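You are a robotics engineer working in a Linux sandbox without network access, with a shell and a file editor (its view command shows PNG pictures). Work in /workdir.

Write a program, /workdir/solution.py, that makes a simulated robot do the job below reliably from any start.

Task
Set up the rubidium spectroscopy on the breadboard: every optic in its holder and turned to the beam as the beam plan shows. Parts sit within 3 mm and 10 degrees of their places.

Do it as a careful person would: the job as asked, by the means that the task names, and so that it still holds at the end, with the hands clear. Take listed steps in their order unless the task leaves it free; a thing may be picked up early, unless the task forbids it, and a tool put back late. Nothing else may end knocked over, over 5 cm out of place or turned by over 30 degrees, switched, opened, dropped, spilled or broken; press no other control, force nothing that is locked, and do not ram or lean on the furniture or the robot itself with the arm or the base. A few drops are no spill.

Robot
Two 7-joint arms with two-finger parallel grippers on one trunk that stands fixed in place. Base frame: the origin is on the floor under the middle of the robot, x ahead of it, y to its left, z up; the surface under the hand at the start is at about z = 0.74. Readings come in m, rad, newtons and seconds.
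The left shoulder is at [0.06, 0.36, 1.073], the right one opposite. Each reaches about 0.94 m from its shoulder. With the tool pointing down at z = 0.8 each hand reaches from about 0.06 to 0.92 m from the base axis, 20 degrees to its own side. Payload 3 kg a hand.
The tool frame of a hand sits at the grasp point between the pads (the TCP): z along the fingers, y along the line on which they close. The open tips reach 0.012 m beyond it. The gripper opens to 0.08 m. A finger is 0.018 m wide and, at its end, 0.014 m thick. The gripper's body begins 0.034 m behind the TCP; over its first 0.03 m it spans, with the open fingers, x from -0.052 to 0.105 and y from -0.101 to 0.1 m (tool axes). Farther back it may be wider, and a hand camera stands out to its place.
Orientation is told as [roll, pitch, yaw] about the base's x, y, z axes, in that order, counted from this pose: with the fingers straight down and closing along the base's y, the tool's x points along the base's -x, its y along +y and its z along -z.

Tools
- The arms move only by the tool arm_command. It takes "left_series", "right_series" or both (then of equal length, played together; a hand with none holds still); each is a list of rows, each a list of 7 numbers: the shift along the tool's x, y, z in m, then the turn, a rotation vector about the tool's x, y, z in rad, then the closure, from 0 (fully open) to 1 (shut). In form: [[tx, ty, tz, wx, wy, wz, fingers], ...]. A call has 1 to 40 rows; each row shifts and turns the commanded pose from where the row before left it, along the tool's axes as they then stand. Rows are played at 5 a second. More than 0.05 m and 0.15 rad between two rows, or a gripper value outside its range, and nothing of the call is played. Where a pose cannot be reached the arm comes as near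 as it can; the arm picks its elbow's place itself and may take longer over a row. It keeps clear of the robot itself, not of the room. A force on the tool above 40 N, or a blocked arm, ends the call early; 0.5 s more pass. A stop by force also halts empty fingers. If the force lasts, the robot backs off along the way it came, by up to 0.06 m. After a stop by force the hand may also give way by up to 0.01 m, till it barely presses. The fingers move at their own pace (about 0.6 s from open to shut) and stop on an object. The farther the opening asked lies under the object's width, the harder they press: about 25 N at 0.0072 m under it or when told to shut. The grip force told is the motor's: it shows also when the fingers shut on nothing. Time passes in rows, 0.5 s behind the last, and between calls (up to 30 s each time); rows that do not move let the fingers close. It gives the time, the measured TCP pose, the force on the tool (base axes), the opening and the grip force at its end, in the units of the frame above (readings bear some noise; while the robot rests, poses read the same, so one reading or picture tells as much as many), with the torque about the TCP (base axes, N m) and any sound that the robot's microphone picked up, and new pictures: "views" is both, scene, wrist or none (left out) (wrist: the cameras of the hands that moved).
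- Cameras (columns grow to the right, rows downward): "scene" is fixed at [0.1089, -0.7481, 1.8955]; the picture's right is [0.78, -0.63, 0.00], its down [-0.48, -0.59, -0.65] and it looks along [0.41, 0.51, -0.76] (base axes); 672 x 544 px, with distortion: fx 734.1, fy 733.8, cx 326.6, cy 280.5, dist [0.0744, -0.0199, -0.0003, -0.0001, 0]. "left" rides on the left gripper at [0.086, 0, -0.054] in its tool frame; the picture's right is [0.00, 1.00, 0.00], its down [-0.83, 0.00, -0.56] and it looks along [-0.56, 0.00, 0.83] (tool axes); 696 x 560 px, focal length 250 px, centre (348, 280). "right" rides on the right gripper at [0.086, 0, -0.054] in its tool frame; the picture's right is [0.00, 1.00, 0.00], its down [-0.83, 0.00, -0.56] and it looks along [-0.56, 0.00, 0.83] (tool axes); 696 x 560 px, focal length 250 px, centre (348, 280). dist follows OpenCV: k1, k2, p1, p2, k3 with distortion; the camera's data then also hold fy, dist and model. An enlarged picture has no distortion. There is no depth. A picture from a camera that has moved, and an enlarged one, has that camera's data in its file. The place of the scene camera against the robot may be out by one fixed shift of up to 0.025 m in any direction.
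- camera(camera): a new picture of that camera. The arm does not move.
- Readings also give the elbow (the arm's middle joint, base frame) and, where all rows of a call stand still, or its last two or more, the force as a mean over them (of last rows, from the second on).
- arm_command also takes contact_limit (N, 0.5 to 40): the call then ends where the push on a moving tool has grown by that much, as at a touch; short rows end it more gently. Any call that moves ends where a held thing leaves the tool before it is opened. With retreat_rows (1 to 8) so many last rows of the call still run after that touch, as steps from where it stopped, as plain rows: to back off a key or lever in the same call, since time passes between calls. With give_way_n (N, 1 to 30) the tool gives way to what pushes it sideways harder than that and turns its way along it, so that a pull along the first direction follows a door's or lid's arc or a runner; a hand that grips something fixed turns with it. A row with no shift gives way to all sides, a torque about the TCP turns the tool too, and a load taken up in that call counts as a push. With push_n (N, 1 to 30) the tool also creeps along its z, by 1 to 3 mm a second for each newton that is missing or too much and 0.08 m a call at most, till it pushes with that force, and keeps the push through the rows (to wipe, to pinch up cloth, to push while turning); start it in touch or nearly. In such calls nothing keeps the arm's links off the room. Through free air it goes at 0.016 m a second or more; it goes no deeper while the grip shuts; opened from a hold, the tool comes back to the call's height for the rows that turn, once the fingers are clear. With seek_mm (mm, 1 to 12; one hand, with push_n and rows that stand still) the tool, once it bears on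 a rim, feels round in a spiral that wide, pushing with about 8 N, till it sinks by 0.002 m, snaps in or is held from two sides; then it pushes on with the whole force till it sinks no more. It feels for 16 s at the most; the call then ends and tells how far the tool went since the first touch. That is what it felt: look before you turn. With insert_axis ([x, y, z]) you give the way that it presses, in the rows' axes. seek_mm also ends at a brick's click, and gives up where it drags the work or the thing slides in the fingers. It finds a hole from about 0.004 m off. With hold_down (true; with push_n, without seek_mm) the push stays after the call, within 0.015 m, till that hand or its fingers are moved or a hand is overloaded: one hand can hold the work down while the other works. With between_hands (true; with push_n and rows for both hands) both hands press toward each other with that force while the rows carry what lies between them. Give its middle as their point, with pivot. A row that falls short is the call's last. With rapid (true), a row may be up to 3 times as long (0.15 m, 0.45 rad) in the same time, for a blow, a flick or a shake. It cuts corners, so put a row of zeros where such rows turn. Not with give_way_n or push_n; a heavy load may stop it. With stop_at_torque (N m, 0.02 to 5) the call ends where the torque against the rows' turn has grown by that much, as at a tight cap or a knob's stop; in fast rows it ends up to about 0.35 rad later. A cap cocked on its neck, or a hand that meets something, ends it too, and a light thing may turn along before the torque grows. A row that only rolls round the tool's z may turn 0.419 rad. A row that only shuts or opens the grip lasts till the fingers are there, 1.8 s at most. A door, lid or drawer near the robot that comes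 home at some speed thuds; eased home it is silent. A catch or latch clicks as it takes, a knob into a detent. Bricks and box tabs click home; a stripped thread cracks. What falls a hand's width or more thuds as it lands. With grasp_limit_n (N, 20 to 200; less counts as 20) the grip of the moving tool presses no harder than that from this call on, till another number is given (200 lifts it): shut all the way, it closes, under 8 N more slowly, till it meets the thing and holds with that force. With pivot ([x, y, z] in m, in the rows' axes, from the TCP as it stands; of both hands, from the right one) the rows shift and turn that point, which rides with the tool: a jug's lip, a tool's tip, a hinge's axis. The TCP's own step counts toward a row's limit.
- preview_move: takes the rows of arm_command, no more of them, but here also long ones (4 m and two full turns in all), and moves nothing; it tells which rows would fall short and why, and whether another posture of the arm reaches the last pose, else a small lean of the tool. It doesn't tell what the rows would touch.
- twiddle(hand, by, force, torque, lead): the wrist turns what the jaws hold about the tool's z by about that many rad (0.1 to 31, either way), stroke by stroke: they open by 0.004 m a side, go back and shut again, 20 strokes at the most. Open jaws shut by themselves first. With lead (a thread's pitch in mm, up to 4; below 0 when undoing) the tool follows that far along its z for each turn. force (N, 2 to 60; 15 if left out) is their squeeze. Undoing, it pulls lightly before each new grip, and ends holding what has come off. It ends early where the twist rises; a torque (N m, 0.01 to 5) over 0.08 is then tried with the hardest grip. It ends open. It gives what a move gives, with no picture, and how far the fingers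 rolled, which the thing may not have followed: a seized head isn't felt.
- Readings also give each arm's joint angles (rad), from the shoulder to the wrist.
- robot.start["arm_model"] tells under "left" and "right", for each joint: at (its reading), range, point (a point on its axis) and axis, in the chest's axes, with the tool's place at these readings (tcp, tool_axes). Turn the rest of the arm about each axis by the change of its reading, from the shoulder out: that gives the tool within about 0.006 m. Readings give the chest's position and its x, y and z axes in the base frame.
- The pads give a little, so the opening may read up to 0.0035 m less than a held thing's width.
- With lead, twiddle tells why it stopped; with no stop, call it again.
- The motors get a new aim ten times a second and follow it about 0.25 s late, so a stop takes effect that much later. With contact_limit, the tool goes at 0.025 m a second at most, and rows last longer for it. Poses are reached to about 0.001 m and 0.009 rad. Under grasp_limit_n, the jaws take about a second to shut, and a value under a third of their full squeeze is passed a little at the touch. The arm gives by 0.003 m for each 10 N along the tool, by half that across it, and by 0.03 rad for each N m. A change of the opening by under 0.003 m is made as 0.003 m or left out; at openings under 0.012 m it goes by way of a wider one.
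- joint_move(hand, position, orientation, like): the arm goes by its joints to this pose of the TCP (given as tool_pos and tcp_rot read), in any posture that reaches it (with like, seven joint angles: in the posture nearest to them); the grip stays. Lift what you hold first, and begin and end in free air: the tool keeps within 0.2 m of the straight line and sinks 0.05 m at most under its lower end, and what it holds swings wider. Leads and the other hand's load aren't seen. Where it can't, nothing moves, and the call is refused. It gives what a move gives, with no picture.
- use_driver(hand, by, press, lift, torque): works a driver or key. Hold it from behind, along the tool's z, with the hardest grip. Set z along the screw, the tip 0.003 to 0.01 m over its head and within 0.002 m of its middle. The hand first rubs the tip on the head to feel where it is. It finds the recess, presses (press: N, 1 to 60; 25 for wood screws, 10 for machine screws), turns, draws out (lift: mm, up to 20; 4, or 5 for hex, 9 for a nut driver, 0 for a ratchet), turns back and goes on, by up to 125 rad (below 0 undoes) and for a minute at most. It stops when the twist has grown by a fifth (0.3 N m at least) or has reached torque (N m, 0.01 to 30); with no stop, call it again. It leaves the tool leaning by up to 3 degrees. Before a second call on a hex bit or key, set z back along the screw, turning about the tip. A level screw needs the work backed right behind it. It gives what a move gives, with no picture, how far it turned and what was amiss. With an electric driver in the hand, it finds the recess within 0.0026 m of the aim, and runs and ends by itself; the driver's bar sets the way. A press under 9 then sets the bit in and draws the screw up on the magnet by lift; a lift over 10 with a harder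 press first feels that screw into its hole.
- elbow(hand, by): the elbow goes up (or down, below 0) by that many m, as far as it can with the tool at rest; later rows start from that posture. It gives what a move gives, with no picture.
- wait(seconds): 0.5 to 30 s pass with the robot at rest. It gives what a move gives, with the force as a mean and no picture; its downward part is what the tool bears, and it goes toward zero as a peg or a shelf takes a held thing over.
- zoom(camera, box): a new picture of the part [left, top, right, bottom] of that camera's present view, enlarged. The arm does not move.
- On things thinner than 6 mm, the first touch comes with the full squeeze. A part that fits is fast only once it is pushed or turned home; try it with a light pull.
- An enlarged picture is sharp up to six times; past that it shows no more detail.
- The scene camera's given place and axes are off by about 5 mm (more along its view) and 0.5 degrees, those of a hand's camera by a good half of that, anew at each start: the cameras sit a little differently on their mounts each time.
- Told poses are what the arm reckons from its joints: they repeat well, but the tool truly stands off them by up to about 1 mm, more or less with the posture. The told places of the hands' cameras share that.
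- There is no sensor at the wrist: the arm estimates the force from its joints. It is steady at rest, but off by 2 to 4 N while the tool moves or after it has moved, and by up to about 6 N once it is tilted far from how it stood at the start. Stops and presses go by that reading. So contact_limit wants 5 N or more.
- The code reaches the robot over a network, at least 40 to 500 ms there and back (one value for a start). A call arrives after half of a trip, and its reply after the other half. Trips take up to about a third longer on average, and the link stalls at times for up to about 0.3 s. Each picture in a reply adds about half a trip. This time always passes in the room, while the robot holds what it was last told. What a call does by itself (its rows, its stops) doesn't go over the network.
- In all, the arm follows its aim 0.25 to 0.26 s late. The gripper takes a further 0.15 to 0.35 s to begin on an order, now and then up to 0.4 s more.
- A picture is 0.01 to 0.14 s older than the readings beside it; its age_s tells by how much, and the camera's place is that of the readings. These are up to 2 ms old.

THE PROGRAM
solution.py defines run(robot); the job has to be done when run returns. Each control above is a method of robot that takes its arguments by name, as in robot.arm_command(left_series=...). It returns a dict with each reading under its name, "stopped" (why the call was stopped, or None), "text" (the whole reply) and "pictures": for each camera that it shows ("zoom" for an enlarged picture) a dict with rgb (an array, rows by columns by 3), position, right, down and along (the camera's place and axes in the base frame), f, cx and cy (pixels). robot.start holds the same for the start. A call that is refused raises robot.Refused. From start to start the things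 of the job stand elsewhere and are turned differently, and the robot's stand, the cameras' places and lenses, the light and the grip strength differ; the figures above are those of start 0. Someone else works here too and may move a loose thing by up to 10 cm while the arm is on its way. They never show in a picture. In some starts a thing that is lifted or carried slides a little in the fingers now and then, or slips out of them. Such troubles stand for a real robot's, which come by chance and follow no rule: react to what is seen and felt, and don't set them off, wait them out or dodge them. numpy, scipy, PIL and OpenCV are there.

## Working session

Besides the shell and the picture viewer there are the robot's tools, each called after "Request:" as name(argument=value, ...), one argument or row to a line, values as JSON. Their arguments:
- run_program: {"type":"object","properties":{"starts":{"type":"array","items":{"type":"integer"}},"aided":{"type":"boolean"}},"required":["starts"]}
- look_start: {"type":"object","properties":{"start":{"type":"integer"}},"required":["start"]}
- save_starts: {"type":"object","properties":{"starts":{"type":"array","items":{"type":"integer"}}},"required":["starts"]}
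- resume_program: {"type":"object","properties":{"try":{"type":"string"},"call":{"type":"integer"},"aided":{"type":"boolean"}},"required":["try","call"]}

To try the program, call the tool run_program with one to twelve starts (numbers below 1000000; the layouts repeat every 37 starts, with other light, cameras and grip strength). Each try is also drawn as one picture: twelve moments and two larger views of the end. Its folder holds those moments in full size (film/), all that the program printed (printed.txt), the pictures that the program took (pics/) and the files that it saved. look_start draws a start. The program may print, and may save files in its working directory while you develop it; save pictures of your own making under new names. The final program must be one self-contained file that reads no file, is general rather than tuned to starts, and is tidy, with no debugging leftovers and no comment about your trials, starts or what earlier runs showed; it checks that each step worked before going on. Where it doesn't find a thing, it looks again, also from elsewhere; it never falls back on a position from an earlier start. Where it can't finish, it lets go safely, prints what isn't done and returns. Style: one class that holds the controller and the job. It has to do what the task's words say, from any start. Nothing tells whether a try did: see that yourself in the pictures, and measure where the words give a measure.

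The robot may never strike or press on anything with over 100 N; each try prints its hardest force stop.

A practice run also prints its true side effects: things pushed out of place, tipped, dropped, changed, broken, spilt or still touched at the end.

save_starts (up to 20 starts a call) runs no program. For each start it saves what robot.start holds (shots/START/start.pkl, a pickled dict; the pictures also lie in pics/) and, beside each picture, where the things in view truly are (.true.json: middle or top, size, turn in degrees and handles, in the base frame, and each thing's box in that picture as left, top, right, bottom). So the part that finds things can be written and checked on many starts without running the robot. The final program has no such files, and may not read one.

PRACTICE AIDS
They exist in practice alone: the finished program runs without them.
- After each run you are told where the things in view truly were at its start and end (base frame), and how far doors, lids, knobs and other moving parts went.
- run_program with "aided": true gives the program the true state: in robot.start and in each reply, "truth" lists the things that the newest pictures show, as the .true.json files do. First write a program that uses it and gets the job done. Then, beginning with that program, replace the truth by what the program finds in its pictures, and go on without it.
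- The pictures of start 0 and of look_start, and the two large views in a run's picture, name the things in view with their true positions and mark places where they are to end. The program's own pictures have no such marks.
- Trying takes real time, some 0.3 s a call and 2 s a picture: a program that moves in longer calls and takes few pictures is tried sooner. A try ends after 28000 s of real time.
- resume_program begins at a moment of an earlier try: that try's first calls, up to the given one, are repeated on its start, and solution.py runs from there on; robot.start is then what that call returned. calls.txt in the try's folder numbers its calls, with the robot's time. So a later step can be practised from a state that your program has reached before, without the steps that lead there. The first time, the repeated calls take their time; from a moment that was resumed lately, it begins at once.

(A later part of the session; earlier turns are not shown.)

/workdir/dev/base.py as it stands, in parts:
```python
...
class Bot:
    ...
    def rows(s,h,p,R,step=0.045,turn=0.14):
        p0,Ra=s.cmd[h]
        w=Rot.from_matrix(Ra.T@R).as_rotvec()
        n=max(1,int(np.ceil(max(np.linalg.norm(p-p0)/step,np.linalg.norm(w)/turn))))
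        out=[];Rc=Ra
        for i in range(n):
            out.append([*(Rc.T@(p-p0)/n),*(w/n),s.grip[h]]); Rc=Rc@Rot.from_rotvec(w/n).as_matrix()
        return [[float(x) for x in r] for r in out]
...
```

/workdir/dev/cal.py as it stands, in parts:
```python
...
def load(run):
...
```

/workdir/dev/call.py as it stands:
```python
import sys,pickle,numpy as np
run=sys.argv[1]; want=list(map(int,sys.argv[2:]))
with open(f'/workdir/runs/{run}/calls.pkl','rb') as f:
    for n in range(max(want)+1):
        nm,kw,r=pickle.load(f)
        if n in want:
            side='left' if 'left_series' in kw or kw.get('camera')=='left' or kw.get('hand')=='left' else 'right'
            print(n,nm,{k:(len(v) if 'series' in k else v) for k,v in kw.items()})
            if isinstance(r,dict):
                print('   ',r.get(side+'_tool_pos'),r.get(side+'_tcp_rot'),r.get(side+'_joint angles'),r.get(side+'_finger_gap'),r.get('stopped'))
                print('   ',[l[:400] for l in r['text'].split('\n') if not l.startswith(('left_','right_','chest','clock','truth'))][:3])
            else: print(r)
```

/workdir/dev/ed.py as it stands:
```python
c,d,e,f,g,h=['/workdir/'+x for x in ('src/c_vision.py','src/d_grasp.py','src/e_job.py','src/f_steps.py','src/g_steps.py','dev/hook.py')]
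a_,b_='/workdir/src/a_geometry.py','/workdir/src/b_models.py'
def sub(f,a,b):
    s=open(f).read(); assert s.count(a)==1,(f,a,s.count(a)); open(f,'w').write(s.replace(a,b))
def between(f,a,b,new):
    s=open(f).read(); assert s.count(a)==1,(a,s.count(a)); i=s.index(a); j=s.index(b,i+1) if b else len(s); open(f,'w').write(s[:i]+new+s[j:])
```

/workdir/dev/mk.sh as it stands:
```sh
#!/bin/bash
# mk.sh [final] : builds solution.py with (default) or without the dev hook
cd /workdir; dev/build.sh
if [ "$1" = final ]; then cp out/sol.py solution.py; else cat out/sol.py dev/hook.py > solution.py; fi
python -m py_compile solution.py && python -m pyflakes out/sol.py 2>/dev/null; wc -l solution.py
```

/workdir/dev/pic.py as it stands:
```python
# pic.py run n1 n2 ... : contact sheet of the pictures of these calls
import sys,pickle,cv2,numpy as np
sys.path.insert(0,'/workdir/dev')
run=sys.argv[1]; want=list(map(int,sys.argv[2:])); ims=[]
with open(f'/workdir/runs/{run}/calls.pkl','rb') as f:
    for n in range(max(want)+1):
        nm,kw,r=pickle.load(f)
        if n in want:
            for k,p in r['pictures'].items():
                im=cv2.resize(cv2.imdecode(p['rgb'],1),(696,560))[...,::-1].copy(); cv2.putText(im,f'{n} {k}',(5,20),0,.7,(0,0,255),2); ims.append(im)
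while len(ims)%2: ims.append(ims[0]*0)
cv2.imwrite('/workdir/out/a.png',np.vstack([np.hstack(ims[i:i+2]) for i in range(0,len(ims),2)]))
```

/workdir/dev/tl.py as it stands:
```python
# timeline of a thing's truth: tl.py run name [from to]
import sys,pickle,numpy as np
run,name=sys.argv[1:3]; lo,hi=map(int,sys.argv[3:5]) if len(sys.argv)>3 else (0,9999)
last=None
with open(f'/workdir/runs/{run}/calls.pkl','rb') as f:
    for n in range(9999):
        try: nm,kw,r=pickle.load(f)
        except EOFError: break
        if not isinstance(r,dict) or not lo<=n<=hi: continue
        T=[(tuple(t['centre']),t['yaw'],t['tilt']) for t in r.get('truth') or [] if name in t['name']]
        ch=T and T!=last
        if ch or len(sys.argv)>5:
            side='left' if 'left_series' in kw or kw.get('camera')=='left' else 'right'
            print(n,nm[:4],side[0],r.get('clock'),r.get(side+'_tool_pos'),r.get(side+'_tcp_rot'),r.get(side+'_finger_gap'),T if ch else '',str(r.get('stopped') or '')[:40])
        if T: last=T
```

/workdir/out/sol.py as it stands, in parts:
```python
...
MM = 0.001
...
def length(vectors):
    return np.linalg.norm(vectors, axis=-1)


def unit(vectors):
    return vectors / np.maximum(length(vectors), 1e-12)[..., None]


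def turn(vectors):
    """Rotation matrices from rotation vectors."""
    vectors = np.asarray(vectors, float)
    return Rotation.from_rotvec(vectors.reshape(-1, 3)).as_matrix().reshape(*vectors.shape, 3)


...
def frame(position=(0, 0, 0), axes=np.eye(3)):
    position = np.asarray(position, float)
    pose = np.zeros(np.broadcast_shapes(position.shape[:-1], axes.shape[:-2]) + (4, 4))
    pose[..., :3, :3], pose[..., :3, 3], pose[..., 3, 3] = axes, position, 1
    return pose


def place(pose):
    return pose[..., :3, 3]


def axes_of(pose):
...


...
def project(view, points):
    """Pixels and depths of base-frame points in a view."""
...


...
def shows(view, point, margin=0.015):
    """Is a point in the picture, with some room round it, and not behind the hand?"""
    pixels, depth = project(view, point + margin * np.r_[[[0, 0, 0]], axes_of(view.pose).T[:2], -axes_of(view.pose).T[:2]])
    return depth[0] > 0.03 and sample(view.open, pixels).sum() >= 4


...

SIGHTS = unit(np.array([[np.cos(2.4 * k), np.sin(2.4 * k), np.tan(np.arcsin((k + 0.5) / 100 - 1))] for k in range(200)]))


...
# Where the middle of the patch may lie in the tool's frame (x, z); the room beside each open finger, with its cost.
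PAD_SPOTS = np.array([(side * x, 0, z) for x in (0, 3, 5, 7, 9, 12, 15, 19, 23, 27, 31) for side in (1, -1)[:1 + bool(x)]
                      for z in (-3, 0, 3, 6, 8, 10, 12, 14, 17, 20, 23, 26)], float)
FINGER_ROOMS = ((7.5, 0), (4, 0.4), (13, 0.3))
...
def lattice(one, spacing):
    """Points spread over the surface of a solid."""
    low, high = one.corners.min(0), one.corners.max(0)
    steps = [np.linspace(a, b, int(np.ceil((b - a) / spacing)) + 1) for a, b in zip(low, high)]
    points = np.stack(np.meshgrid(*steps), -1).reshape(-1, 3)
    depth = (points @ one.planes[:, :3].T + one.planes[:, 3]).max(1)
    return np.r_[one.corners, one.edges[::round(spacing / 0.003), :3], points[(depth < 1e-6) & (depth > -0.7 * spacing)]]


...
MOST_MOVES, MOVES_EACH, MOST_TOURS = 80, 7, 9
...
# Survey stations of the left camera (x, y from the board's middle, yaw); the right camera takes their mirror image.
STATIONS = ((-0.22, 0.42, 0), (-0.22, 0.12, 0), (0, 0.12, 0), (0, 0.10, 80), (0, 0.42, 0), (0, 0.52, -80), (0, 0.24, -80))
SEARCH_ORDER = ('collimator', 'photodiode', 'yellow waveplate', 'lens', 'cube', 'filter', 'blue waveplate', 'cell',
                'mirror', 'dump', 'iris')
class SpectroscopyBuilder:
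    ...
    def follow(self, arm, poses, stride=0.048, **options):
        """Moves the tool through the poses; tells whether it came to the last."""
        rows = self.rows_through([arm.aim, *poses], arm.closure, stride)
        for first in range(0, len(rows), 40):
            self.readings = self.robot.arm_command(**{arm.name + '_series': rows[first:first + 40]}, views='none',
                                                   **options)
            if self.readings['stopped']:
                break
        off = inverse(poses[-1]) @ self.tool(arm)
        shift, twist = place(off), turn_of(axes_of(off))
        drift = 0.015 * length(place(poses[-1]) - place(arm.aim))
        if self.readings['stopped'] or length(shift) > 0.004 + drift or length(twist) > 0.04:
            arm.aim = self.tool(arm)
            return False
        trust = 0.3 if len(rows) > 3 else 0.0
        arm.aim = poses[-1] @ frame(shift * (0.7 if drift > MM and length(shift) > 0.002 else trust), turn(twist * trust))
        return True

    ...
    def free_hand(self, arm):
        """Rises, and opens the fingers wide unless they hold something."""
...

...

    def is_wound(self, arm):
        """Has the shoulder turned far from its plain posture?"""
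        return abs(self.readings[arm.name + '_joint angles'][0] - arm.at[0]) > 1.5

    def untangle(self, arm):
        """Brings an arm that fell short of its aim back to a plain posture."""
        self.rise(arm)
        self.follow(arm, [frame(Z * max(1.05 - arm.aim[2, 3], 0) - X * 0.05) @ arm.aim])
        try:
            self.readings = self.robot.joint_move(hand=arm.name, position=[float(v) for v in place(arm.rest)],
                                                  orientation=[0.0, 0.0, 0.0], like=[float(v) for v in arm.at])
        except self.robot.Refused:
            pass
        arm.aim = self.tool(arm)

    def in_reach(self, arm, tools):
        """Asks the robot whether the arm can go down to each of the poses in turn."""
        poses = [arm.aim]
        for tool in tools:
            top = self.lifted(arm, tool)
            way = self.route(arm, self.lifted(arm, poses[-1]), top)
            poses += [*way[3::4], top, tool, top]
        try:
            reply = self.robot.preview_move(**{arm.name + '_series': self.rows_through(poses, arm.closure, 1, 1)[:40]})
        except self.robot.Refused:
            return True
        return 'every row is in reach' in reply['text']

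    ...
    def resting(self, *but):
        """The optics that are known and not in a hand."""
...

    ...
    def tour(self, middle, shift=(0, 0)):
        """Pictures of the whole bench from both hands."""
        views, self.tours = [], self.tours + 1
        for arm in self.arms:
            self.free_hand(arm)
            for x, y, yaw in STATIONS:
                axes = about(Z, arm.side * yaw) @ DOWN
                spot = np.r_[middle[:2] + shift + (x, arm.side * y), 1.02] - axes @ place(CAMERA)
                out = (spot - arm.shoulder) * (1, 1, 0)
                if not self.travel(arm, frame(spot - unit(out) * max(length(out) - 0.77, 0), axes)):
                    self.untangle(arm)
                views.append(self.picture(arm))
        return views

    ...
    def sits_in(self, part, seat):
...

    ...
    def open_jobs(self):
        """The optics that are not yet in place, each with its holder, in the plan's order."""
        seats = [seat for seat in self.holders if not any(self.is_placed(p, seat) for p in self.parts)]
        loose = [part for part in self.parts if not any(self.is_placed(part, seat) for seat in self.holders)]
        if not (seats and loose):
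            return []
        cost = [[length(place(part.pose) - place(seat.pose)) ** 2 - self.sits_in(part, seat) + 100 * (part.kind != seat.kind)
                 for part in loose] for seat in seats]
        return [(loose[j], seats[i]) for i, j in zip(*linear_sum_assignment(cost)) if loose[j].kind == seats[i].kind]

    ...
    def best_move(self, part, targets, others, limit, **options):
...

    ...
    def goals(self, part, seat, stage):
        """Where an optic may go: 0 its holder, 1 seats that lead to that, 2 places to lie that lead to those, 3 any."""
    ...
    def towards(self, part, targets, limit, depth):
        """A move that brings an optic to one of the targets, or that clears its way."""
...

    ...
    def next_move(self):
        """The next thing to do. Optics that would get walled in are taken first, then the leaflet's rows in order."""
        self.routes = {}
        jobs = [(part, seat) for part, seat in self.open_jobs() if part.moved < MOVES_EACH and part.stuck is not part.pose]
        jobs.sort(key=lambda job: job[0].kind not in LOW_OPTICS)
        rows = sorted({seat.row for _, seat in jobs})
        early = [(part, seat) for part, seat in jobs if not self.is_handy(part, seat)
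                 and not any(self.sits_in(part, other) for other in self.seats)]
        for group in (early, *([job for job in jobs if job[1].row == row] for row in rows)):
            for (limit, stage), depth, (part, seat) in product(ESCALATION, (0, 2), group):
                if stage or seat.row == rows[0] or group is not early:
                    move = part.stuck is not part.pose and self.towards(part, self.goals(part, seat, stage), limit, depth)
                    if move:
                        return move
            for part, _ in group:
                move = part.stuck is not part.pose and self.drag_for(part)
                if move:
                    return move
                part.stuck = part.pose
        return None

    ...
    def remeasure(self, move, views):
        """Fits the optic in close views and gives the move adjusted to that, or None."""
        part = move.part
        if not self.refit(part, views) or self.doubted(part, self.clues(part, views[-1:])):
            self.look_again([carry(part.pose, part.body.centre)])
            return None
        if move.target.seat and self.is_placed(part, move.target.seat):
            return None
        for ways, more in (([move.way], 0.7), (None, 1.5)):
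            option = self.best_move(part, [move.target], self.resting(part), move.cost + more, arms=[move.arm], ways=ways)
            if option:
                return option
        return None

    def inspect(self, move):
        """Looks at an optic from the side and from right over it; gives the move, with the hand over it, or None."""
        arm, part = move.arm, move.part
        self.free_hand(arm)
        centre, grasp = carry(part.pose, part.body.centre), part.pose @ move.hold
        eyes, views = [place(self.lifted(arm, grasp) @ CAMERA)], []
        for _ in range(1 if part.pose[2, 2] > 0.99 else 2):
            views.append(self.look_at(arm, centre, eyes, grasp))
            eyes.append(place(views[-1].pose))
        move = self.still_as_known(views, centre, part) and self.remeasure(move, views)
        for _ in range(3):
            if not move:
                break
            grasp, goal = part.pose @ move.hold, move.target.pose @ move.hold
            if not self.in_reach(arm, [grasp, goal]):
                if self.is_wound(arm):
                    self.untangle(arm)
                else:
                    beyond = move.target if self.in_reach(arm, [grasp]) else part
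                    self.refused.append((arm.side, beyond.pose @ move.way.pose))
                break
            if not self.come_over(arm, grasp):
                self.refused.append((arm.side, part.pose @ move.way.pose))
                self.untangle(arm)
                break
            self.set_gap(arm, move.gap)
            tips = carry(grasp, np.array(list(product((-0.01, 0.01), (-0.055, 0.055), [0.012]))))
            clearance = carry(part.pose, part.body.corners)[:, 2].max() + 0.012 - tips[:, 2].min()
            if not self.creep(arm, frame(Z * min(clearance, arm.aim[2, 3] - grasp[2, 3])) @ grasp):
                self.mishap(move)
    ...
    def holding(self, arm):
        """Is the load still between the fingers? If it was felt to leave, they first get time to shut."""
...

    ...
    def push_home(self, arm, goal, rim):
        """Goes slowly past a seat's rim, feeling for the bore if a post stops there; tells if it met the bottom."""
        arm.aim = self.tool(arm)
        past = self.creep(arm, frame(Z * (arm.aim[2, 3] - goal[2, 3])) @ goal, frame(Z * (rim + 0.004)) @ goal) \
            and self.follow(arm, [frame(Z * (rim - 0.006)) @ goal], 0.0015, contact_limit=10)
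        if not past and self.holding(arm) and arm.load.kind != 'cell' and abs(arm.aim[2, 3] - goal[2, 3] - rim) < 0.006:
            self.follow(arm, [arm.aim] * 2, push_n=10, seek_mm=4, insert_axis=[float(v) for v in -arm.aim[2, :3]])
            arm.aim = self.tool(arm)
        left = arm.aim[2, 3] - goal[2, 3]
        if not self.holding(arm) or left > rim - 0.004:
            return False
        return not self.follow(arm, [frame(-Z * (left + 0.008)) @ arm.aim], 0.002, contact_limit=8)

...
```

```bash
cd /workdir; for s in 19 20 21 22; do echo == $s; grep -v "  meas\|  seat\|  load s0.[4-9]\|  home\|  grip True\|  put\|  check\|  route\|STOPPED.*sank\|SEEK.*sank\|MOVE.*HOME.* c[01]\.\|STOCK.*missing \[\]" runs/020_start$s/log.txt | cut -c1-140; done; awk 'length>120{print FILENAME":"FNR": "length}' src/*
```

```text
== 19
[42 97s 351r] STOPPED arm_command stopped in row 10 (left hand): the held thing left the tool; the commanded pose is now the measured one
[42 97s 351r]   NO ROOM left (50.6 -95.0 -62.2) [0.157, 0.763, 0.265, 1.459, -0.22, 0.949, 0.333]
[43 97s 352r]   LET GO mirror gap0.0 (733.6 103.3 882.0)
[44 98s 353r]   LOOK AGAIN ['(733.5 103.2 753.0)'] False
[52 108s 377r]    now mirror (787.7 78.0 748.9) up0.01 s0.54 new ERR(-0.7 -0.3 -0.7) y-0 t90/90
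[52 108s 379r] MOVE cube>socket left c1.9 w34 g49 lean0/0 from(605.4 147.5 753.8) t2
[75 155s 450r] MOVE cell>floor right c0.6 w25 g40 lean15/15 from(679.1 -115.8 765.5) t9
[89 190s 488r]   touch (-0.3 -0.1 0.9) F [-1.0, -0.6, -0.5] stopped in row 2 (right hand): the force
[93 195s 499r] MOVE mirror>socket right c1.0 w38 g46 lean15/15 from(512.1 -149.0 752.8) t5
[110 243s 576r]   SEEK (-3.7 0.8 -18.4) 
[117 252s 594r] MOVE lens>socket right c0.0 w38 g52 lean0/0 from(616.9 -146.6 752.8) t4
[140 292s 671r] MOVE mirror>floor left c3.2 w38 g53 lean14/15 from(787.7 78.0 748.9) t24
[160 348s 729r] MOVE mirror>socket left c1.1 w38 g53 lean30/60 from(566.4 450.0 749.9) t2
[261 523s 965r]   LOWER FAILED
[261 523s 965r]   LOOK AGAIN ['(679.8 195.1 759.0)'] False
[270 532s 987r]    now blue waveplate (735.5 294.7 739.5) up1.00 s0.45 shifted ERR(-1.5 -1.3 -0.7) y0 t0/0
[315 603s 1100r]   DOUBT mirror 1 0.25 ERR(2.6 -1.9 -0.0) y-0 t0/0
[315 603s 1100r]   LOOK AGAIN ['(496.1 -270.7 801.9)'] False
[324 618s 1123r]    now mirror (494.6 -270.5 750.8) up1.00 s0.56 shifted ERR(1.1 -0.4 -0.2) y-0 t0/0
[397 756s 1319r]   DOUBT blue waveplate 1 0.20 ERR(-1.5 -1.3 -0.7) y0 t0/0
[397 756s 1319r]   LOOK AGAIN ['(735.5 294.7 788.9)'] False
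[405 764s 1334r]    now blue waveplate (737.2 296.3 739.9) up1.00 s0.45 shifted ERR(0.1 0.3 -0.3) y1 t0/0
== 20
[30 53s 388r] MOVE cube>socket left c2.0 w34 g49 lean15/15 from(805.8 283.5 753.4) t9
[53 136s 484r] MOVE filter>socket left c1.1 w36 g51 lean15/15 from(665.5 55.4 753.5) t11
[75 189s 573r] MOVE dump>socket left c0.0 w23 g38 lean0/0 from(620.0 15.5 752.8) t27
[97 249s 640r] MOVE cell>floor left c1.9 w25 g33 lean0/0 from(639.1 -53.5 765.8) t5
[114 294s 735r] MOVE collimator>floor right c6.9 w30 g45 lean27/39 from(832.4 -206.5 757.1) t44
[130 365s 797r]   touch (0.5 0.8 0.3) F [0.1, 0.4, 2.8] stopped in row 2 (right hand): the force
[134 370s 803r]   GONE collimator 1 sc-0.17 sup0.18 ERR(0.3 25.6 0.8) y7 t66/90
[134 370s 803r]   LOOK AGAIN ['(615.5 200.2 775.5)'] False
[143 388s 822r]   GONE collimator 4 sc-0.38 sup0.14 ERR(0.3 25.6 0.8) y7 t66/90
[143 388s 829r]    now collimator (572.1 189.6 767.8) up0.00 s0.62 new ERR(1.1 0.6 -0.0) y52 t90/90
[143 388s 836r] MOVE collimator>socket left c4.6 w14 g22 lean30/60 from(572.1 189.6 767.8) t7
[168 456s 928r] MOVE mirror>floor left c7.5 w13 g28 lean16/22 from(822.4 385.8 756.2) t19
[187 514s 983r]   LOOK AGAIN ['(598.1 189.4 772.1)'] False
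[195 526s 997r]    now mirror (606.7 240.3 772.3) up-0.01 s0.46 shifted ERR(-0.5 0.6 0.8) y13 t91/90
[195 526s 1003r] MOVE mirror>HOME right c4.0 w18 g34 lean32/60 from(606.7 240.3 772.3) t5
[288 731s 1258r] MOVE mirror>holder right c0.6 w38 g53 lean0/0 from(788.2 -246.6 751.2) t2
== 21
[30 50s 311r] MOVE cell>floor right c0.2 w25 g40 lean3/15 from(671.8 -284.8 759.4) t51
[45 113s 367r]   touch (0.3 -0.5 1.6) F [-1.1, 1.8, 0.4] stopped in row 2 (right hand): the force
[49 119s 377r] MOVE filter>socket right c0.1 w36 g51 lean0/0 from(556.3 43.3 753.4) t3
[71 162s 437r] MOVE mirror>socket right c0.1 w38 g53 lean0/0 from(488.2 -149.1 752.9) t4
[82 186s 466r] STOPPED arm_command stopped in row 9 (right hand): the held thing left the tool; the commanded pose is now the measured one
[82 186s 466r]   NO ROOM right (81.6 67.6 -73.6) [-1.772, -0.733, 1.986, 2.255, 0.979, 0.824, -2.815]
[83 187s 467r]   LET GO mirror gap0.0 (570.4 -261.6 851.1)
[85 190s 470r]   LOOK AGAIN ['(570.3 -261.5 753.0)'] False
[93 200s 491r]    now mirror (557.4 -290.7 747.2) up0.31 s0.47 new ERR(-0.7 0.3 -0.2) y-1 t72/73
[93 200s 519r] MOVE mirror>floor right c5.8 w38 g53 lean19/37 from(557.4 -290.7 747.2) t28
[109 258s 576r]   touch (1.3 0.9 11.6) F [-1.2, -0.1, -0.7] None
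[109 258s 576r]   LOWER FAILED
[109 258s 576r]   LOOK AGAIN ['(675.8 -596.0 758.8)'] False
[127 296s 634r] MOVE mirror>socket right c0.1 w38 g53 lean0/0 from(368.8 5.6 740.2) t4
[149 345s 698r] MOVE mirror>socket left c3.4 w18 g34 lean31/60 from(493.4 126.9 771.9) t3
[177 408s 778r]   DOUBT cell 1 0.12 ERR(-2.1 3.4 -0.6) y0 t0/14
[177 408s 778r]   LOOK AGAIN ['(414.9 -570.6 752.4)'] False
[185 419s 792r]    now cell (416.8 -573.4 752.7) up1.00 s0.47 shifted ERR(-0.2 0.6 -0.3) y0 t0/14
[219 490s 882r] STOPPED arm_command stopped in row 18 (left hand): the held thing left the tool; the commanded pose is now the measured one
[219 490s 882r]   NO ROOM left (18.6 185.0 -69.2) [-0.855, 0.908, 1.124, 1.97, -1.025, 0.986, -0.232]
[220 491s 883r]   LET GO iris gap0.0 (648.4 259.6 856.1)
[222 494s 885r]   LOOK AGAIN ['(648.3 259.5 753.0)'] False
[230 503s 900r]    now iris (651.8 288.2 740.4) up1.00 s0.42 new ERR(-0.2 -0.7 0.4) y-0 t0/0
[338 719s 1165r] STOPPED arm_command stopped in row 7 (left hand): the held thing left the tool; the commanded pose is now the measured one
[338 719s 1165r]   NO ROOM left (62.2 53.1 -63.7) [-0.892, 0.949, 1.253, 2.107, -1.124, 1.026, 0.384]
[339 720s 1166r]   LET GO mirror gap0.0 (594.3 200.2 861.3)
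[341 722s 1168r]   LOOK AGAIN ['(594.4 200.1 753.0)'] False
[349 731s 1185r]    now mirror (629.0 227.3 751.3) up1.00 s0.54 new ERR(0.3 -1.2 0.3) y-0 t0/0
== 22
[54 124s 377r] MOVE cell>floor right c0.1 w25 g40 lean0/0 from(734.5 -103.6 765.2) t3
[68 161s 421r]   touch (0.2 -0.0 3.1) F [0.3, -0.1, -0.2] stopped in row 2 (right hand): the force
[72 166s 428r] MOVE filter>socket left c1.5 w36 g51 lean30/30 from(856.4 86.2 739.8) t3
[95 210s 491r] MOVE lens>socket right c0.0 w38 g52 lean0/0 from(652.2 -80.4 753.0) t3
src/c_vision.py:115: 123
src/c_vision.py:126: 121
src/d_grasp.py:51: 121
src/d_grasp.py:94: 121
src/e_job.py:12: 122
src/e_job.py:76: 122
src/e_job.py:422: 125
src/f_steps.py:228: 123
src/f_steps.py:236: 122
src/g_steps.py:24: 122
```

```bash
cd /workdir; awk -F'[[ ]' '$2>=238 && $2<=296' runs/020_start19/log.txt | cut -c1-170; awk -F'[[ ]' '$2>=93 && $2<=127' runs/020_start21/log.txt | cut -c1-170; cd dev; python call.py 020_start21 109 | cut -c1-900
```

```text
[239 490s 908r]   grip True gap37.6 F45.0
[239 490s 910r]   route rows23 fall 64 64 64 haz13
[242 498s 921r]   load s0.69 d (-0.4 -0.1 -0.0) (0.1 0.1 -0.2) gap37.6 ERR(-0.6 -1.7 -1.3) y1 t0/1
[244 500s 926r]   load s0.75 d (-0.1 -0.0 0.0) (0.0 -0.0 -0.0) gap37.6 ERR(-0.8 -1.3 -1.8) y0 t0/1
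[244 500s 926r]   seat (-0.0 -0.6 -0.0)
[247 506s 931r]   home (-0.5 -0.4 20.3) F [0.5, 0.1, -1.2]
[248 506s 935r]   load s0.76 d (-0.0 0.0 0.0) (-0.0 0.1 -0.0) gap37.6 ERR(-0.8 -2.1 -1.8) y0 t0/1
[250 508s 939r]   load s0.76 d (-0.0 -0.0 -0.0) (0.1 -0.1 -0.0) gap37.6 ERR(-0.8 -2.0 -1.0) y0 t0/1
[250 508s 939r]   seat (0.0 -0.6 -0.0)
[253 513s 945r]   home (-0.6 0.1 21.0) F [-0.1, -0.2, -2.6]
[254 513s 948r]   load s0.76 d (-0.0 0.0 0.0) (-0.0 0.1 -0.0) gap37.6 ERR(-0.6 -1.9 -1.3) y0 t0/0
[256 516s 953r]   load s0.74 d (-0.0 0.0 0.0) (0.0 -0.1 0.1) gap37.6 ERR(-0.5 -1.6 -1.6) y0 t0/1
[256 516s 953r]   seat (-0.2 -0.6 -0.0)
[259 521s 960r]   home (-0.6 -0.2 20.1) F [-0.8, 0.6, -1.7]
[260 521s 962r]   load s0.76 d (0.0 0.0 -0.0) (-0.0 0.1 -0.0) gap37.6 ERR(-1.2 -2.0 -2.0) y0 t0/1
[261 523s 965r]   LOWER FAILED
[261 523s 965r]   LOOK AGAIN ['(679.8 195.1 759.0)'] False
[270 532s 987r]    now blue waveplate (735.5 294.7 739.5) up1.00 s0.45 shifted ERR(-1.5 -1.3 -0.7) y0 t0/0
[272 536s 997r]   load s0.68 d (-0.1 -0.0 0.1) (-0.0 -0.2 -0.2) gap37.6 ERR(-0.9 -1.7 -2.0) y0 t0/1
[274 539s 1004r]   load s0.69 d (-0.1 0.1 0.1) (-0.0 -0.1 -0.0) gap37.6 ERR(0.1 -2.1 -1.4) y0 t0/1
[276 544s 1013r]   load s0.75 d (0.0 -0.0 -0.0) (-0.0 0.1 -0.0) gap37.6 ERR(0.2 -1.5 -1.6) y0 t0/1
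[276 544s 1013r]   seat (0.2 1.6 -0.0)
[279 551s 1022r]   home (-0.1 -1.0 -1.4) F [-0.8, -1.4, -0.7]
[280 551s 1024r]   load s0.78 d (0.2 0.0 0.0) (-0.0 0.0 -0.1) gap37.6 ERR(0.5 -1.9 -1.4) y0 t0/0
[284 556s 1030r]   put ERR(-0.4 -2.8 -0.0) y0 t0/0
[284 556s 1032r] MOVE mirror>HOME left c0.1 w38 g53 lean0/0 from(536.5 367.1 751.0) t2
[286 559s 1036r]   meas 1 shift (-0.3 0.9 -0.3) ERR(0.6 -1.8 -0.3) y-0 t0/0 c0.1
[291 564s 1041r]   meas 2 shift (-0.3 -0.3 -1.0) ERR(0.3 -2.0 -1.3) y-0 t0/0 c0.1
[293 568s 1045r]   grip True gap37.6 F45.1
[293 568s 1047r]   route rows16 fall 52 64 64 haz13
[296 575s 1056r]   load s0.67 d (0.1 -0.1 0.1) (0.3 -0.7 -0.2) gap37.6 ERR(-1.2 -1.6 -1.9) y0 t1/1
[93 200s 491r]    now mirror (557.4 -290.7 747.2) up0.31 s0.47 new ERR(-0.7 0.3 -0.2) y-1 t72/73
[93 200s 519r] MOVE mirror>floor right c5.8 w38 g53 lean19/37 from(557.4 -290.7 747.2) t28
[98 235s 545r]   meas 2 shift (0.2 0.4 0.7) ERR(-0.5 0.7 0.3) y-1 t73/73 c5.8
[103 243s 553r]   meas 3 shift (-0.2 0.1 0.5) ERR(-0.7 0.8 0.6) y-1 t73/73 c5.8
[105 248s 557r]   grip True gap37.5 F21.7
[105 248s 560r]   route rows17 fall 35 48 21 haz7
[108 256s 573r]   load s0.58 d (-0.8 0.1 0.1) (-0.0 -0.5 0.2) gap37.5 ERR(-1.1 0.0 -0.4) y3 t90/90
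[109 258s 576r]   touch (1.3 0.9 11.6) F [-1.2, -0.1, -0.7] None
[109 258s 576r]   LOWER FAILED
[109 258s 576r]   LOOK AGAIN ['(675.8 -596.0 758.8)'] False
[120 275s 604r]   load s0.64 d (-0.2 0.0 0.2) (0.0 -0.2 -0.0) gap37.5 ERR(-0.8 0.3 -0.2) y3 t90/90
[122 284s 617r]   load s0.62 d (-0.3 -0.0 0.1) (-0.0 -0.1 0.3) gap37.5 ERR(0.2 -1.7 -1.0) y3 t90/90
[127 296s 630r]   put ERR(0.8 -4.6 0.8) y-10 t90/90
[127 296s 634r] MOVE mirror>socket right c0.1 w38 g53 lean0/0 from(368.8 5.6 740.2) t4
109 arm_command {'right_series': 2, 'views': 'none', 'contact_limit': 8}
    [0.7084, -0.5471, 0.7918] [0.016, 0.646, 2.482] [-2.868, -0.894, 2.754, 1.861, 1.204, -0.15, -3.613] 0.0375 None
    ['right hand out of reach, approached as far as the arm can: row 2 (row 2: joint 1, 7 at its end (1 is at the shoulder); short by 0.012 m and 0.017 rad)', "right joints allow a turn about the tool's z of: [5.76, -0.175]"]
```

```bash
cd /workdir/dev; python call.py 020_start19 243 245 246 247 249 251 252 253 | cut -c1-330; python tl.py 020_start19 "mirror mount" 243 262 all | cut -c1-330 | head -20; python pic.py 020_start19 244 248
```

```text
243 arm_command {'left_series': 2, 'views': 'none', 'contact_limit': 8}
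    [0.6823, 0.1984, 0.8531] [0.004, -0.002, -2.358] [-2.274, -0.707, 2.464, 1.824, 0.595, 0.82, -2.47] 0.0376 None
    ["left joints allow a turn about the tool's z of: [1.396, -4.712]"]
245 arm_command {'left_series': 2, 'views': 'none', 'contact_limit': 8}
    [0.6824, 0.1958, 0.8465] [0.004, -0.002, -2.358] [-2.276, -0.721, 2.473, 1.82, 0.604, 0.813, -2.471] 0.0376 None
    ["left joints allow a turn about the tool's z of: [1.396, -4.712]"]
246 arm_command {'left_series': 7, 'views': 'none', 'contact_limit': 10}
    [0.6816, 0.1967, 0.8397] [0.0, -0.003, -2.358] [-2.246, -0.754, 2.436, 1.813, 0.654, 0.826, -2.499] 0.0376 None
    ["left joints allow a turn about the tool's z of: [1.222, -4.712]"]
247 arm_command {'left_series': 14, 'views': 'none', 'contact_limit': 8}
    [0.6817, 0.1964, 0.839] [-0.005, -0.007, -2.358] [-2.246, -0.757, 2.435, 1.81, 0.654, 0.833, -2.498] 0.0376 stopped in row 3 (left hand): the force on the tool changed by as much as was asked; the commanded pose now lies on the row's line, as far along as the tool got
    ["left joints allow a turn about the tool's z of: [1.396, -4.712]", "stopped in row 3 (left hand): the force on the tool changed by as much as was asked; the commanded pose now lies on the row's line, as far along as the tool got"]
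249 arm_command {'left_series': 3, 'views': 'none'}
    [0.6821, 0.1957, 0.8526] [0.004, 0.0, -2.358] [-2.229, -0.733, 2.416, 1.82, 0.642, 0.836, -2.492] 0.0376 None
    ["left joints allow a turn about the tool's z of: [1.396, -4.712]"]
251 arm_command {'left_series': 2, 'views': 'none', 'contact_limit': 8}
    [0.6825, 0.1967, 0.8467] [0.004, -0.009, -2.358] [-2.241, -0.744, 2.426, 1.813, 0.654, 0.838, -2.501] 0.0376 None
    ["left joints allow a turn about the tool's z of: [1.396, -4.712]"]
252 arm_command {'left_series': 7, 'views': 'none', 'contact_limit': 10}
    [0.6821, 0.1969, 0.84] [0.002, -0.009, -2.358] [-2.246, -0.756, 2.433, 1.81, 0.663, 0.833, -2.506] 0.0376 None
    ["left joints allow a turn about the tool's z of: [1.222, -4.712]"]
253 arm_command {'left_series': 14, 'views': 'none', 'contact_limit': 8}
    [0.6817, 0.197, 0.8397] [0.002, -0.009, -2.358] [-2.244, -0.756, 2.431, 1.813, 0.667, 0.831, -2.508] 0.0376 stopped in row 4 (left hand): the force on the tool changed by as much as was asked; the commanded pose now lies on the row's line, as far along as the tool got
    ["left joints allow a turn about the tool's z of: [1.222, -4.712]", "stopped in row 4 (left hand): the force on the tool changed by as much as was asked; the commanded pose now lies on the row's line, as far along as the tool got"]
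243 arm_ l 500.2 [0.6823, 0.1984, 0.8531] [0.004, -0.002, -2.358] 0.0376 [((0.532, 0.376, 0.789), 31.0, 0), ((0.687, 0.202, 0.833), -45.0, 1), ((0.494, -0.263, 0.789), -4.0, 0), ((0.739, -0.331, 0.789), 36.0, 0)] 
244 zoom l None None None None  
245 arm_ l 502.4 [0.6824, 0.1958, 0.8465] [0.004, -0.002, -2.358] 0.0376 [((0.532, 0.376, 0.789), 31.0, 0), ((0.687, 0.2, 0.826), -45.0, 1), ((0.494, -0.263, 0.789), -4.0, 0), ((0.739, -0.331, 0.789), 36.0, 0)] 
246 arm_ l 504.3 [0.6816, 0.1967, 0.8397] [0.0, -0.003, -2.358] 0.0376 [((0.532, 0.376, 0.789), 31.0, 0), ((0.686, 0.201, 0.819), -45.0, 1), ((0.494, -0.263, 0.789), -4.0, 0), ((0.739, -0.331, 0.789), 36.0, 0)] 
247 arm_ l 505.6 [0.6817, 0.1964, 0.839] [-0.005, -0.007, -2.358] 0.0376  stopped in row 3 (left hand): the force 
248 zoom l None None None None  
249 arm_ l 508.0 [0.6821, 0.1957, 0.8526] [0.004, 0.0, -2.358] 0.0376 [((0.532, 0.376, 0.789), 31.0, 0), ((0.687, 0.2, 0.832), -45.0, 1), ((0.494, -0.263, 0.789), -4.0, 0), ((0.739, -0.331, 0.789), 36.0, 0)] 
250 zoom l None None None None  
251 arm_ l 510.0 [0.6825, 0.1967, 0.8467] [0.004, -0.009, -2.358] 0.0376 [((0.532, 0.376, 0.789), 31.0, 0), ((0.687, 0.201, 0.827), -45.0, 1), ((0.494, -0.263, 0.789), -4.0, 0), ((0.739, -0.331, 0.789), 36.0, 0)] 
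252 arm_ l 511.9 [0.6821, 0.1969, 0.84] [0.002, -0.009, -2.358] 0.0376 [((0.532, 0.376, 0.789), 31.0, 0), ((0.687, 0.201, 0.82), -45.0, 0), ((0.494, -0.263, 0.789), -4.0, 0), ((0.739, -0.331, 0.789), 36.0, 0)] 
253 arm_ l 513.2 [0.6817, 0.197, 0.8397] [0.002, -0.009, -2.358] 0.0376 [((0.532, 0.376, 0.789), 31.0, 0), ((0.686, 0.201, 0.819), -45.0, 0), ((0.494, -0.263, 0.789), -4.0, 0), ((0.739, -0.331, 0.789), 36.0, 0)] stopped in row 4 (left hand): the force 
254 zoom l None None None None  
255 arm_ l 515.5 [0.682, 0.1973, 0.8523] [0.004, -0.007, -2.358] 0.0376 [((0.532, 0.376, 0.789), 31.0, 0), ((0.686, 0.201, 0.832), -45.0, 1), ((0.494, -0.263, 0.789), -4.0, 0), ((0.739, -0.331, 0.789), 36.0, 0)] 
256 zoom l None None None None  
257 arm_ l 517.4 [0.6821, 0.1963, 0.8467] [0.004, -0.002, -2.358] 0.0376 [((0.532, 0.376, 0.789), 31.0, 0), ((0.687, 0.2, 0.827), -45.0, 1), ((0.494, -0.263, 0.789), -4.0, 0), ((0.739, -0.331, 0.789), 36.0, 0)] 
258 arm_ l 519.3 [0.6821, 0.1966, 0.84] [0.002, -0.002, -2.358] 0.0376 [((0.532, 0.376, 0.789), 31.0, 0), ((0.686, 0.201, 0.82), -45.0, 1), ((0.494, -0.263, 0.789), -4.0, 0), ((0.739, -0.331, 0.789), 36.0, 0)] 
259 arm_ l 520.6 [0.6815, 0.1967, 0.8389] [-0.002, -0.007, -2.36] 0.0376 [((0.532, 0.376, 0.789), 31.0, 0), ((0.686, 0.201, 0.819), -45.0, 1), ((0.494, -0.263, 0.789), -4.0, 0), ((0.739, -0.331, 0.789), 36.0, 0)] stopped in row 4 (left hand): the force 
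260 zoom l None None None None  
261 arm_ l 522.9 [0.6826, 0.1968, 0.8533] [0.0, -0.005, -2.36] 0.0376 [((0.532, 0.376, 0.789), 31.0, 0), ((0.687, 0.201, 0.833), -45.0, 1), ((0.494, -0.263, 0.789), -4.0, 0), ((0.739, -0.331, 0.789), 36.0, 0)] 
262 arm_ l 524.9 [0.6817, 0.1965, 0.9248] [-0.002, -0.005, -2.36] 0.0376 [((0.532, 0.376, 0.789), 31.0, 0), ((0.686, 0.201, 0.905), -45.0, 1), ((0.494, -0.263, 0.789), -4.0, 0), ((0.739, -0.331, 0.789), 36.0, 0)] 
```

View /workdir/out/a.png

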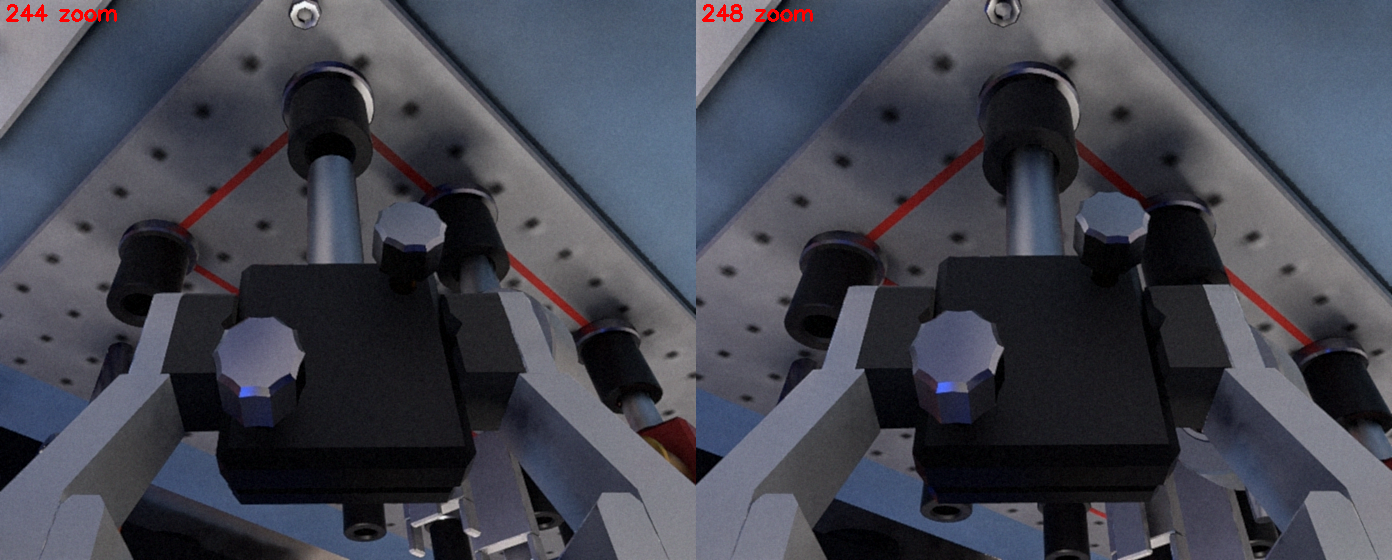

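```bash
cd /workdir/dev; cat > /tmp/p.py <<'E'
from ed import *
sub(g,'''            and self.follow(arm, [frame(Z * (rim - 0.006)) @ goal], 0.0015, contact_limit=10)
        if not past and self.holding(arm) and arm.load.kind != 'cell' and abs(arm.aim[2, 3] - goal[2, 3] - rim) < 0.006:
''','''            and self.follow(arm, [frame(Z * (rim - 0.0105)) @ goal], 0.0015, contact_limit=10)
        if not past and self.holding(arm) and arm.load.kind != 'cell' and abs(arm.aim[2, 3] - goal[2, 3] - rim) < 0.007:
''')
sub(g,'''                if self.is_wound(arm):
                    self.untangle(arm)
                else:
                    beyond = move.target if self.in_reach(arm, [grasp]) else part
                    self.refused.append((arm.side, beyond.pose @ move.way.pose))
                break
''','''                beyond = move.target if self.in_reach(arm, [grasp]) else part
                self.refused.append((arm.side, beyond.pose @ move.way.pose))
                break
''')
sub(e,'''    def is_wound(self, arm):
        """Has the shoulder turned far from its plain posture?"""
        return abs(self.readings[arm.name + '_joint angles'][0] - arm.at[0]) > 1.5

''','')
sub(e,'''        """Brings an arm that fell short of its aim back to a plain posture."""''','''        """Brings an arm that fell short of its aim, or has wound itself up, back to a plain posture."""''')
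sub(e,'''    def in_reach(self, arm, tools):''','''    def get_ready(self, arm):
        """Frees the hand, and unwinds a shoulder that has turned far round."""
        self.free_hand(arm)
        if abs(self.readings[arm.name + '_joint angles'][0]) > 1.9:
            self.untangle(arm)

    def in_reach(self, arm, tools):''')
sub(g,'''        arm, part = move.arm, move.part
        self.free_hand(arm)
        centre, grasp''','''        arm, part = move.arm, move.part
        self.get_ready(arm)
        centre, grasp''')
sub(g,'''        self.free_hand(arm)
        if not (self.in_reach(arm, [move.tool])''','''        self.get_ready(arm)
        if not (self.in_reach(arm, [move.tool])''')
# long lines
sub(c,'''    pixels, depth = project(view, point + margin * np.r_[[[0, 0, 0]], axes_of(view.pose).T[:2], -axes_of(view.pose).T[:2]])
''','''    across = axes_of(view.pose).T[:2]
    pixels, depth = project(view, point + margin * np.r_[[[0, 0, 0]], across, -across])
''')
sub(c,'''SIGHTS = unit(np.array([[np.cos(2.4 * k), np.sin(2.4 * k), np.tan(np.arcsin((k + 0.5) / 100 - 1))] for k in range(200)]))''','''SIGHTS = unit(np.array([[np.cos(2.4 * k), np.sin(2.4 * k), np.tan(np.arcsin((k + 0.5) / 100 - 1))]
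                        for k in range(200)]))''')
sub(d,'''PAD_SPOTS = np.array([(side * x, 0, z) for x in (0, 3, 5, 7, 9, 12, 15, 19, 23, 27, 31) for side in (1, -1)[:1 + bool(x)]
                      for z in (-3, 0, 3, 6, 8, 10, 12, 14, 17, 20, 23, 26)], float)''','''PAD_SPOTS = np.array([(side * x, 0, z) for x in (0, 3, 5, 7, 9, 12, 15, 19, 23, 27, 31)
                      for side in (1, -1)[:1 + bool(x)] for z in (-3, 0, 3, 6, 8, 10, 12, 14, 17, 20, 23, 26)], float)''')
sub(d,'''    return np.r_[one.corners, one.edges[::round(spacing / 0.003), :3], points[(depth < 1e-6) & (depth > -0.7 * spacing)]]''','''    outermost = points[(depth < 1e-6) & (depth > -0.7 * spacing)]
    return np.r_[one.corners, one.edges[::round(spacing / 0.003), :3], outermost]''')
sub(e,'''STATIONS = ((-0.22, 0.42, 0), (-0.22, 0.12, 0), (0, 0.12, 0), (0, 0.10, 80), (0, 0.42, 0), (0, 0.52, -80), (0, 0.24, -80))''','''STATIONS = ((-0.22, 0.42, 0), (-0.22, 0.12, 0), (0, 0.12, 0), (0, 0.10, 80), (0, 0.42, 0), (0, 0.52, -80),
            (0, 0.24, -80))''')
sub(e,'''        arm.aim = poses[-1] @ frame(shift * (0.7 if drift > MM and length(shift) > 0.002 else trust), turn(twist * trust))''','''        strayed = drift > MM and length(shift) > 0.002
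        arm.aim = poses[-1] @ frame(shift * (0.7 if strayed else trust), turn(twist * trust))''')
sub(e,'''        cost = [[length(place(part.pose) - place(seat.pose)) ** 2 - self.sits_in(part, seat) + 100 * (part.kind != seat.kind)
                 for part in loose] for seat in seats]''','''        cost = [[length(place(part.pose) - place(seat.pose)) ** 2 - self.sits_in(part, seat)
                 + 100 * (part.kind != seat.kind) for part in loose] for seat in seats]''')
sub(f,'''        jobs = [(part, seat) for part, seat in self.open_jobs() if part.moved < MOVES_EACH and part.stuck is not part.pose]
''','''        jobs = [(part, seat) for part, seat in self.open_jobs()
                if part.moved < MOVES_EACH and part.stuck is not part.pose]
''')
sub(f,'''                if stage or seat.row == rows[0] or group is not early:
                    move = part.stuck is not part.pose and self.towards(part, self.goals(part, seat, stage), limit, depth)
                    if move:
                        return move
''','''                if part.stuck is not part.pose and (stage or seat.row == rows[0] or group is not early):
                    move = self.towards(part, self.goals(part, seat, stage), limit, depth)
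                    if move:
                        return move
''')
sub(g,'''            option = self.best_move(part, [move.target], self.resting(part), move.cost + more, arms=[move.arm], ways=ways)
''','''            option = self.best_move(part, [move.target], self.resting(part), move.cost + more, arms=[move.arm],
                                    ways=ways)
''')
E
PYTHONPATH=.:$PYTHONPATH python /tmp/p.py; cd ..; awk 'length>120{print FILENAME":"FNR": "length}' src/*; dev/mk.sh; cp out/sol.py out/v021.py
```

```text
2141 solution.py
```

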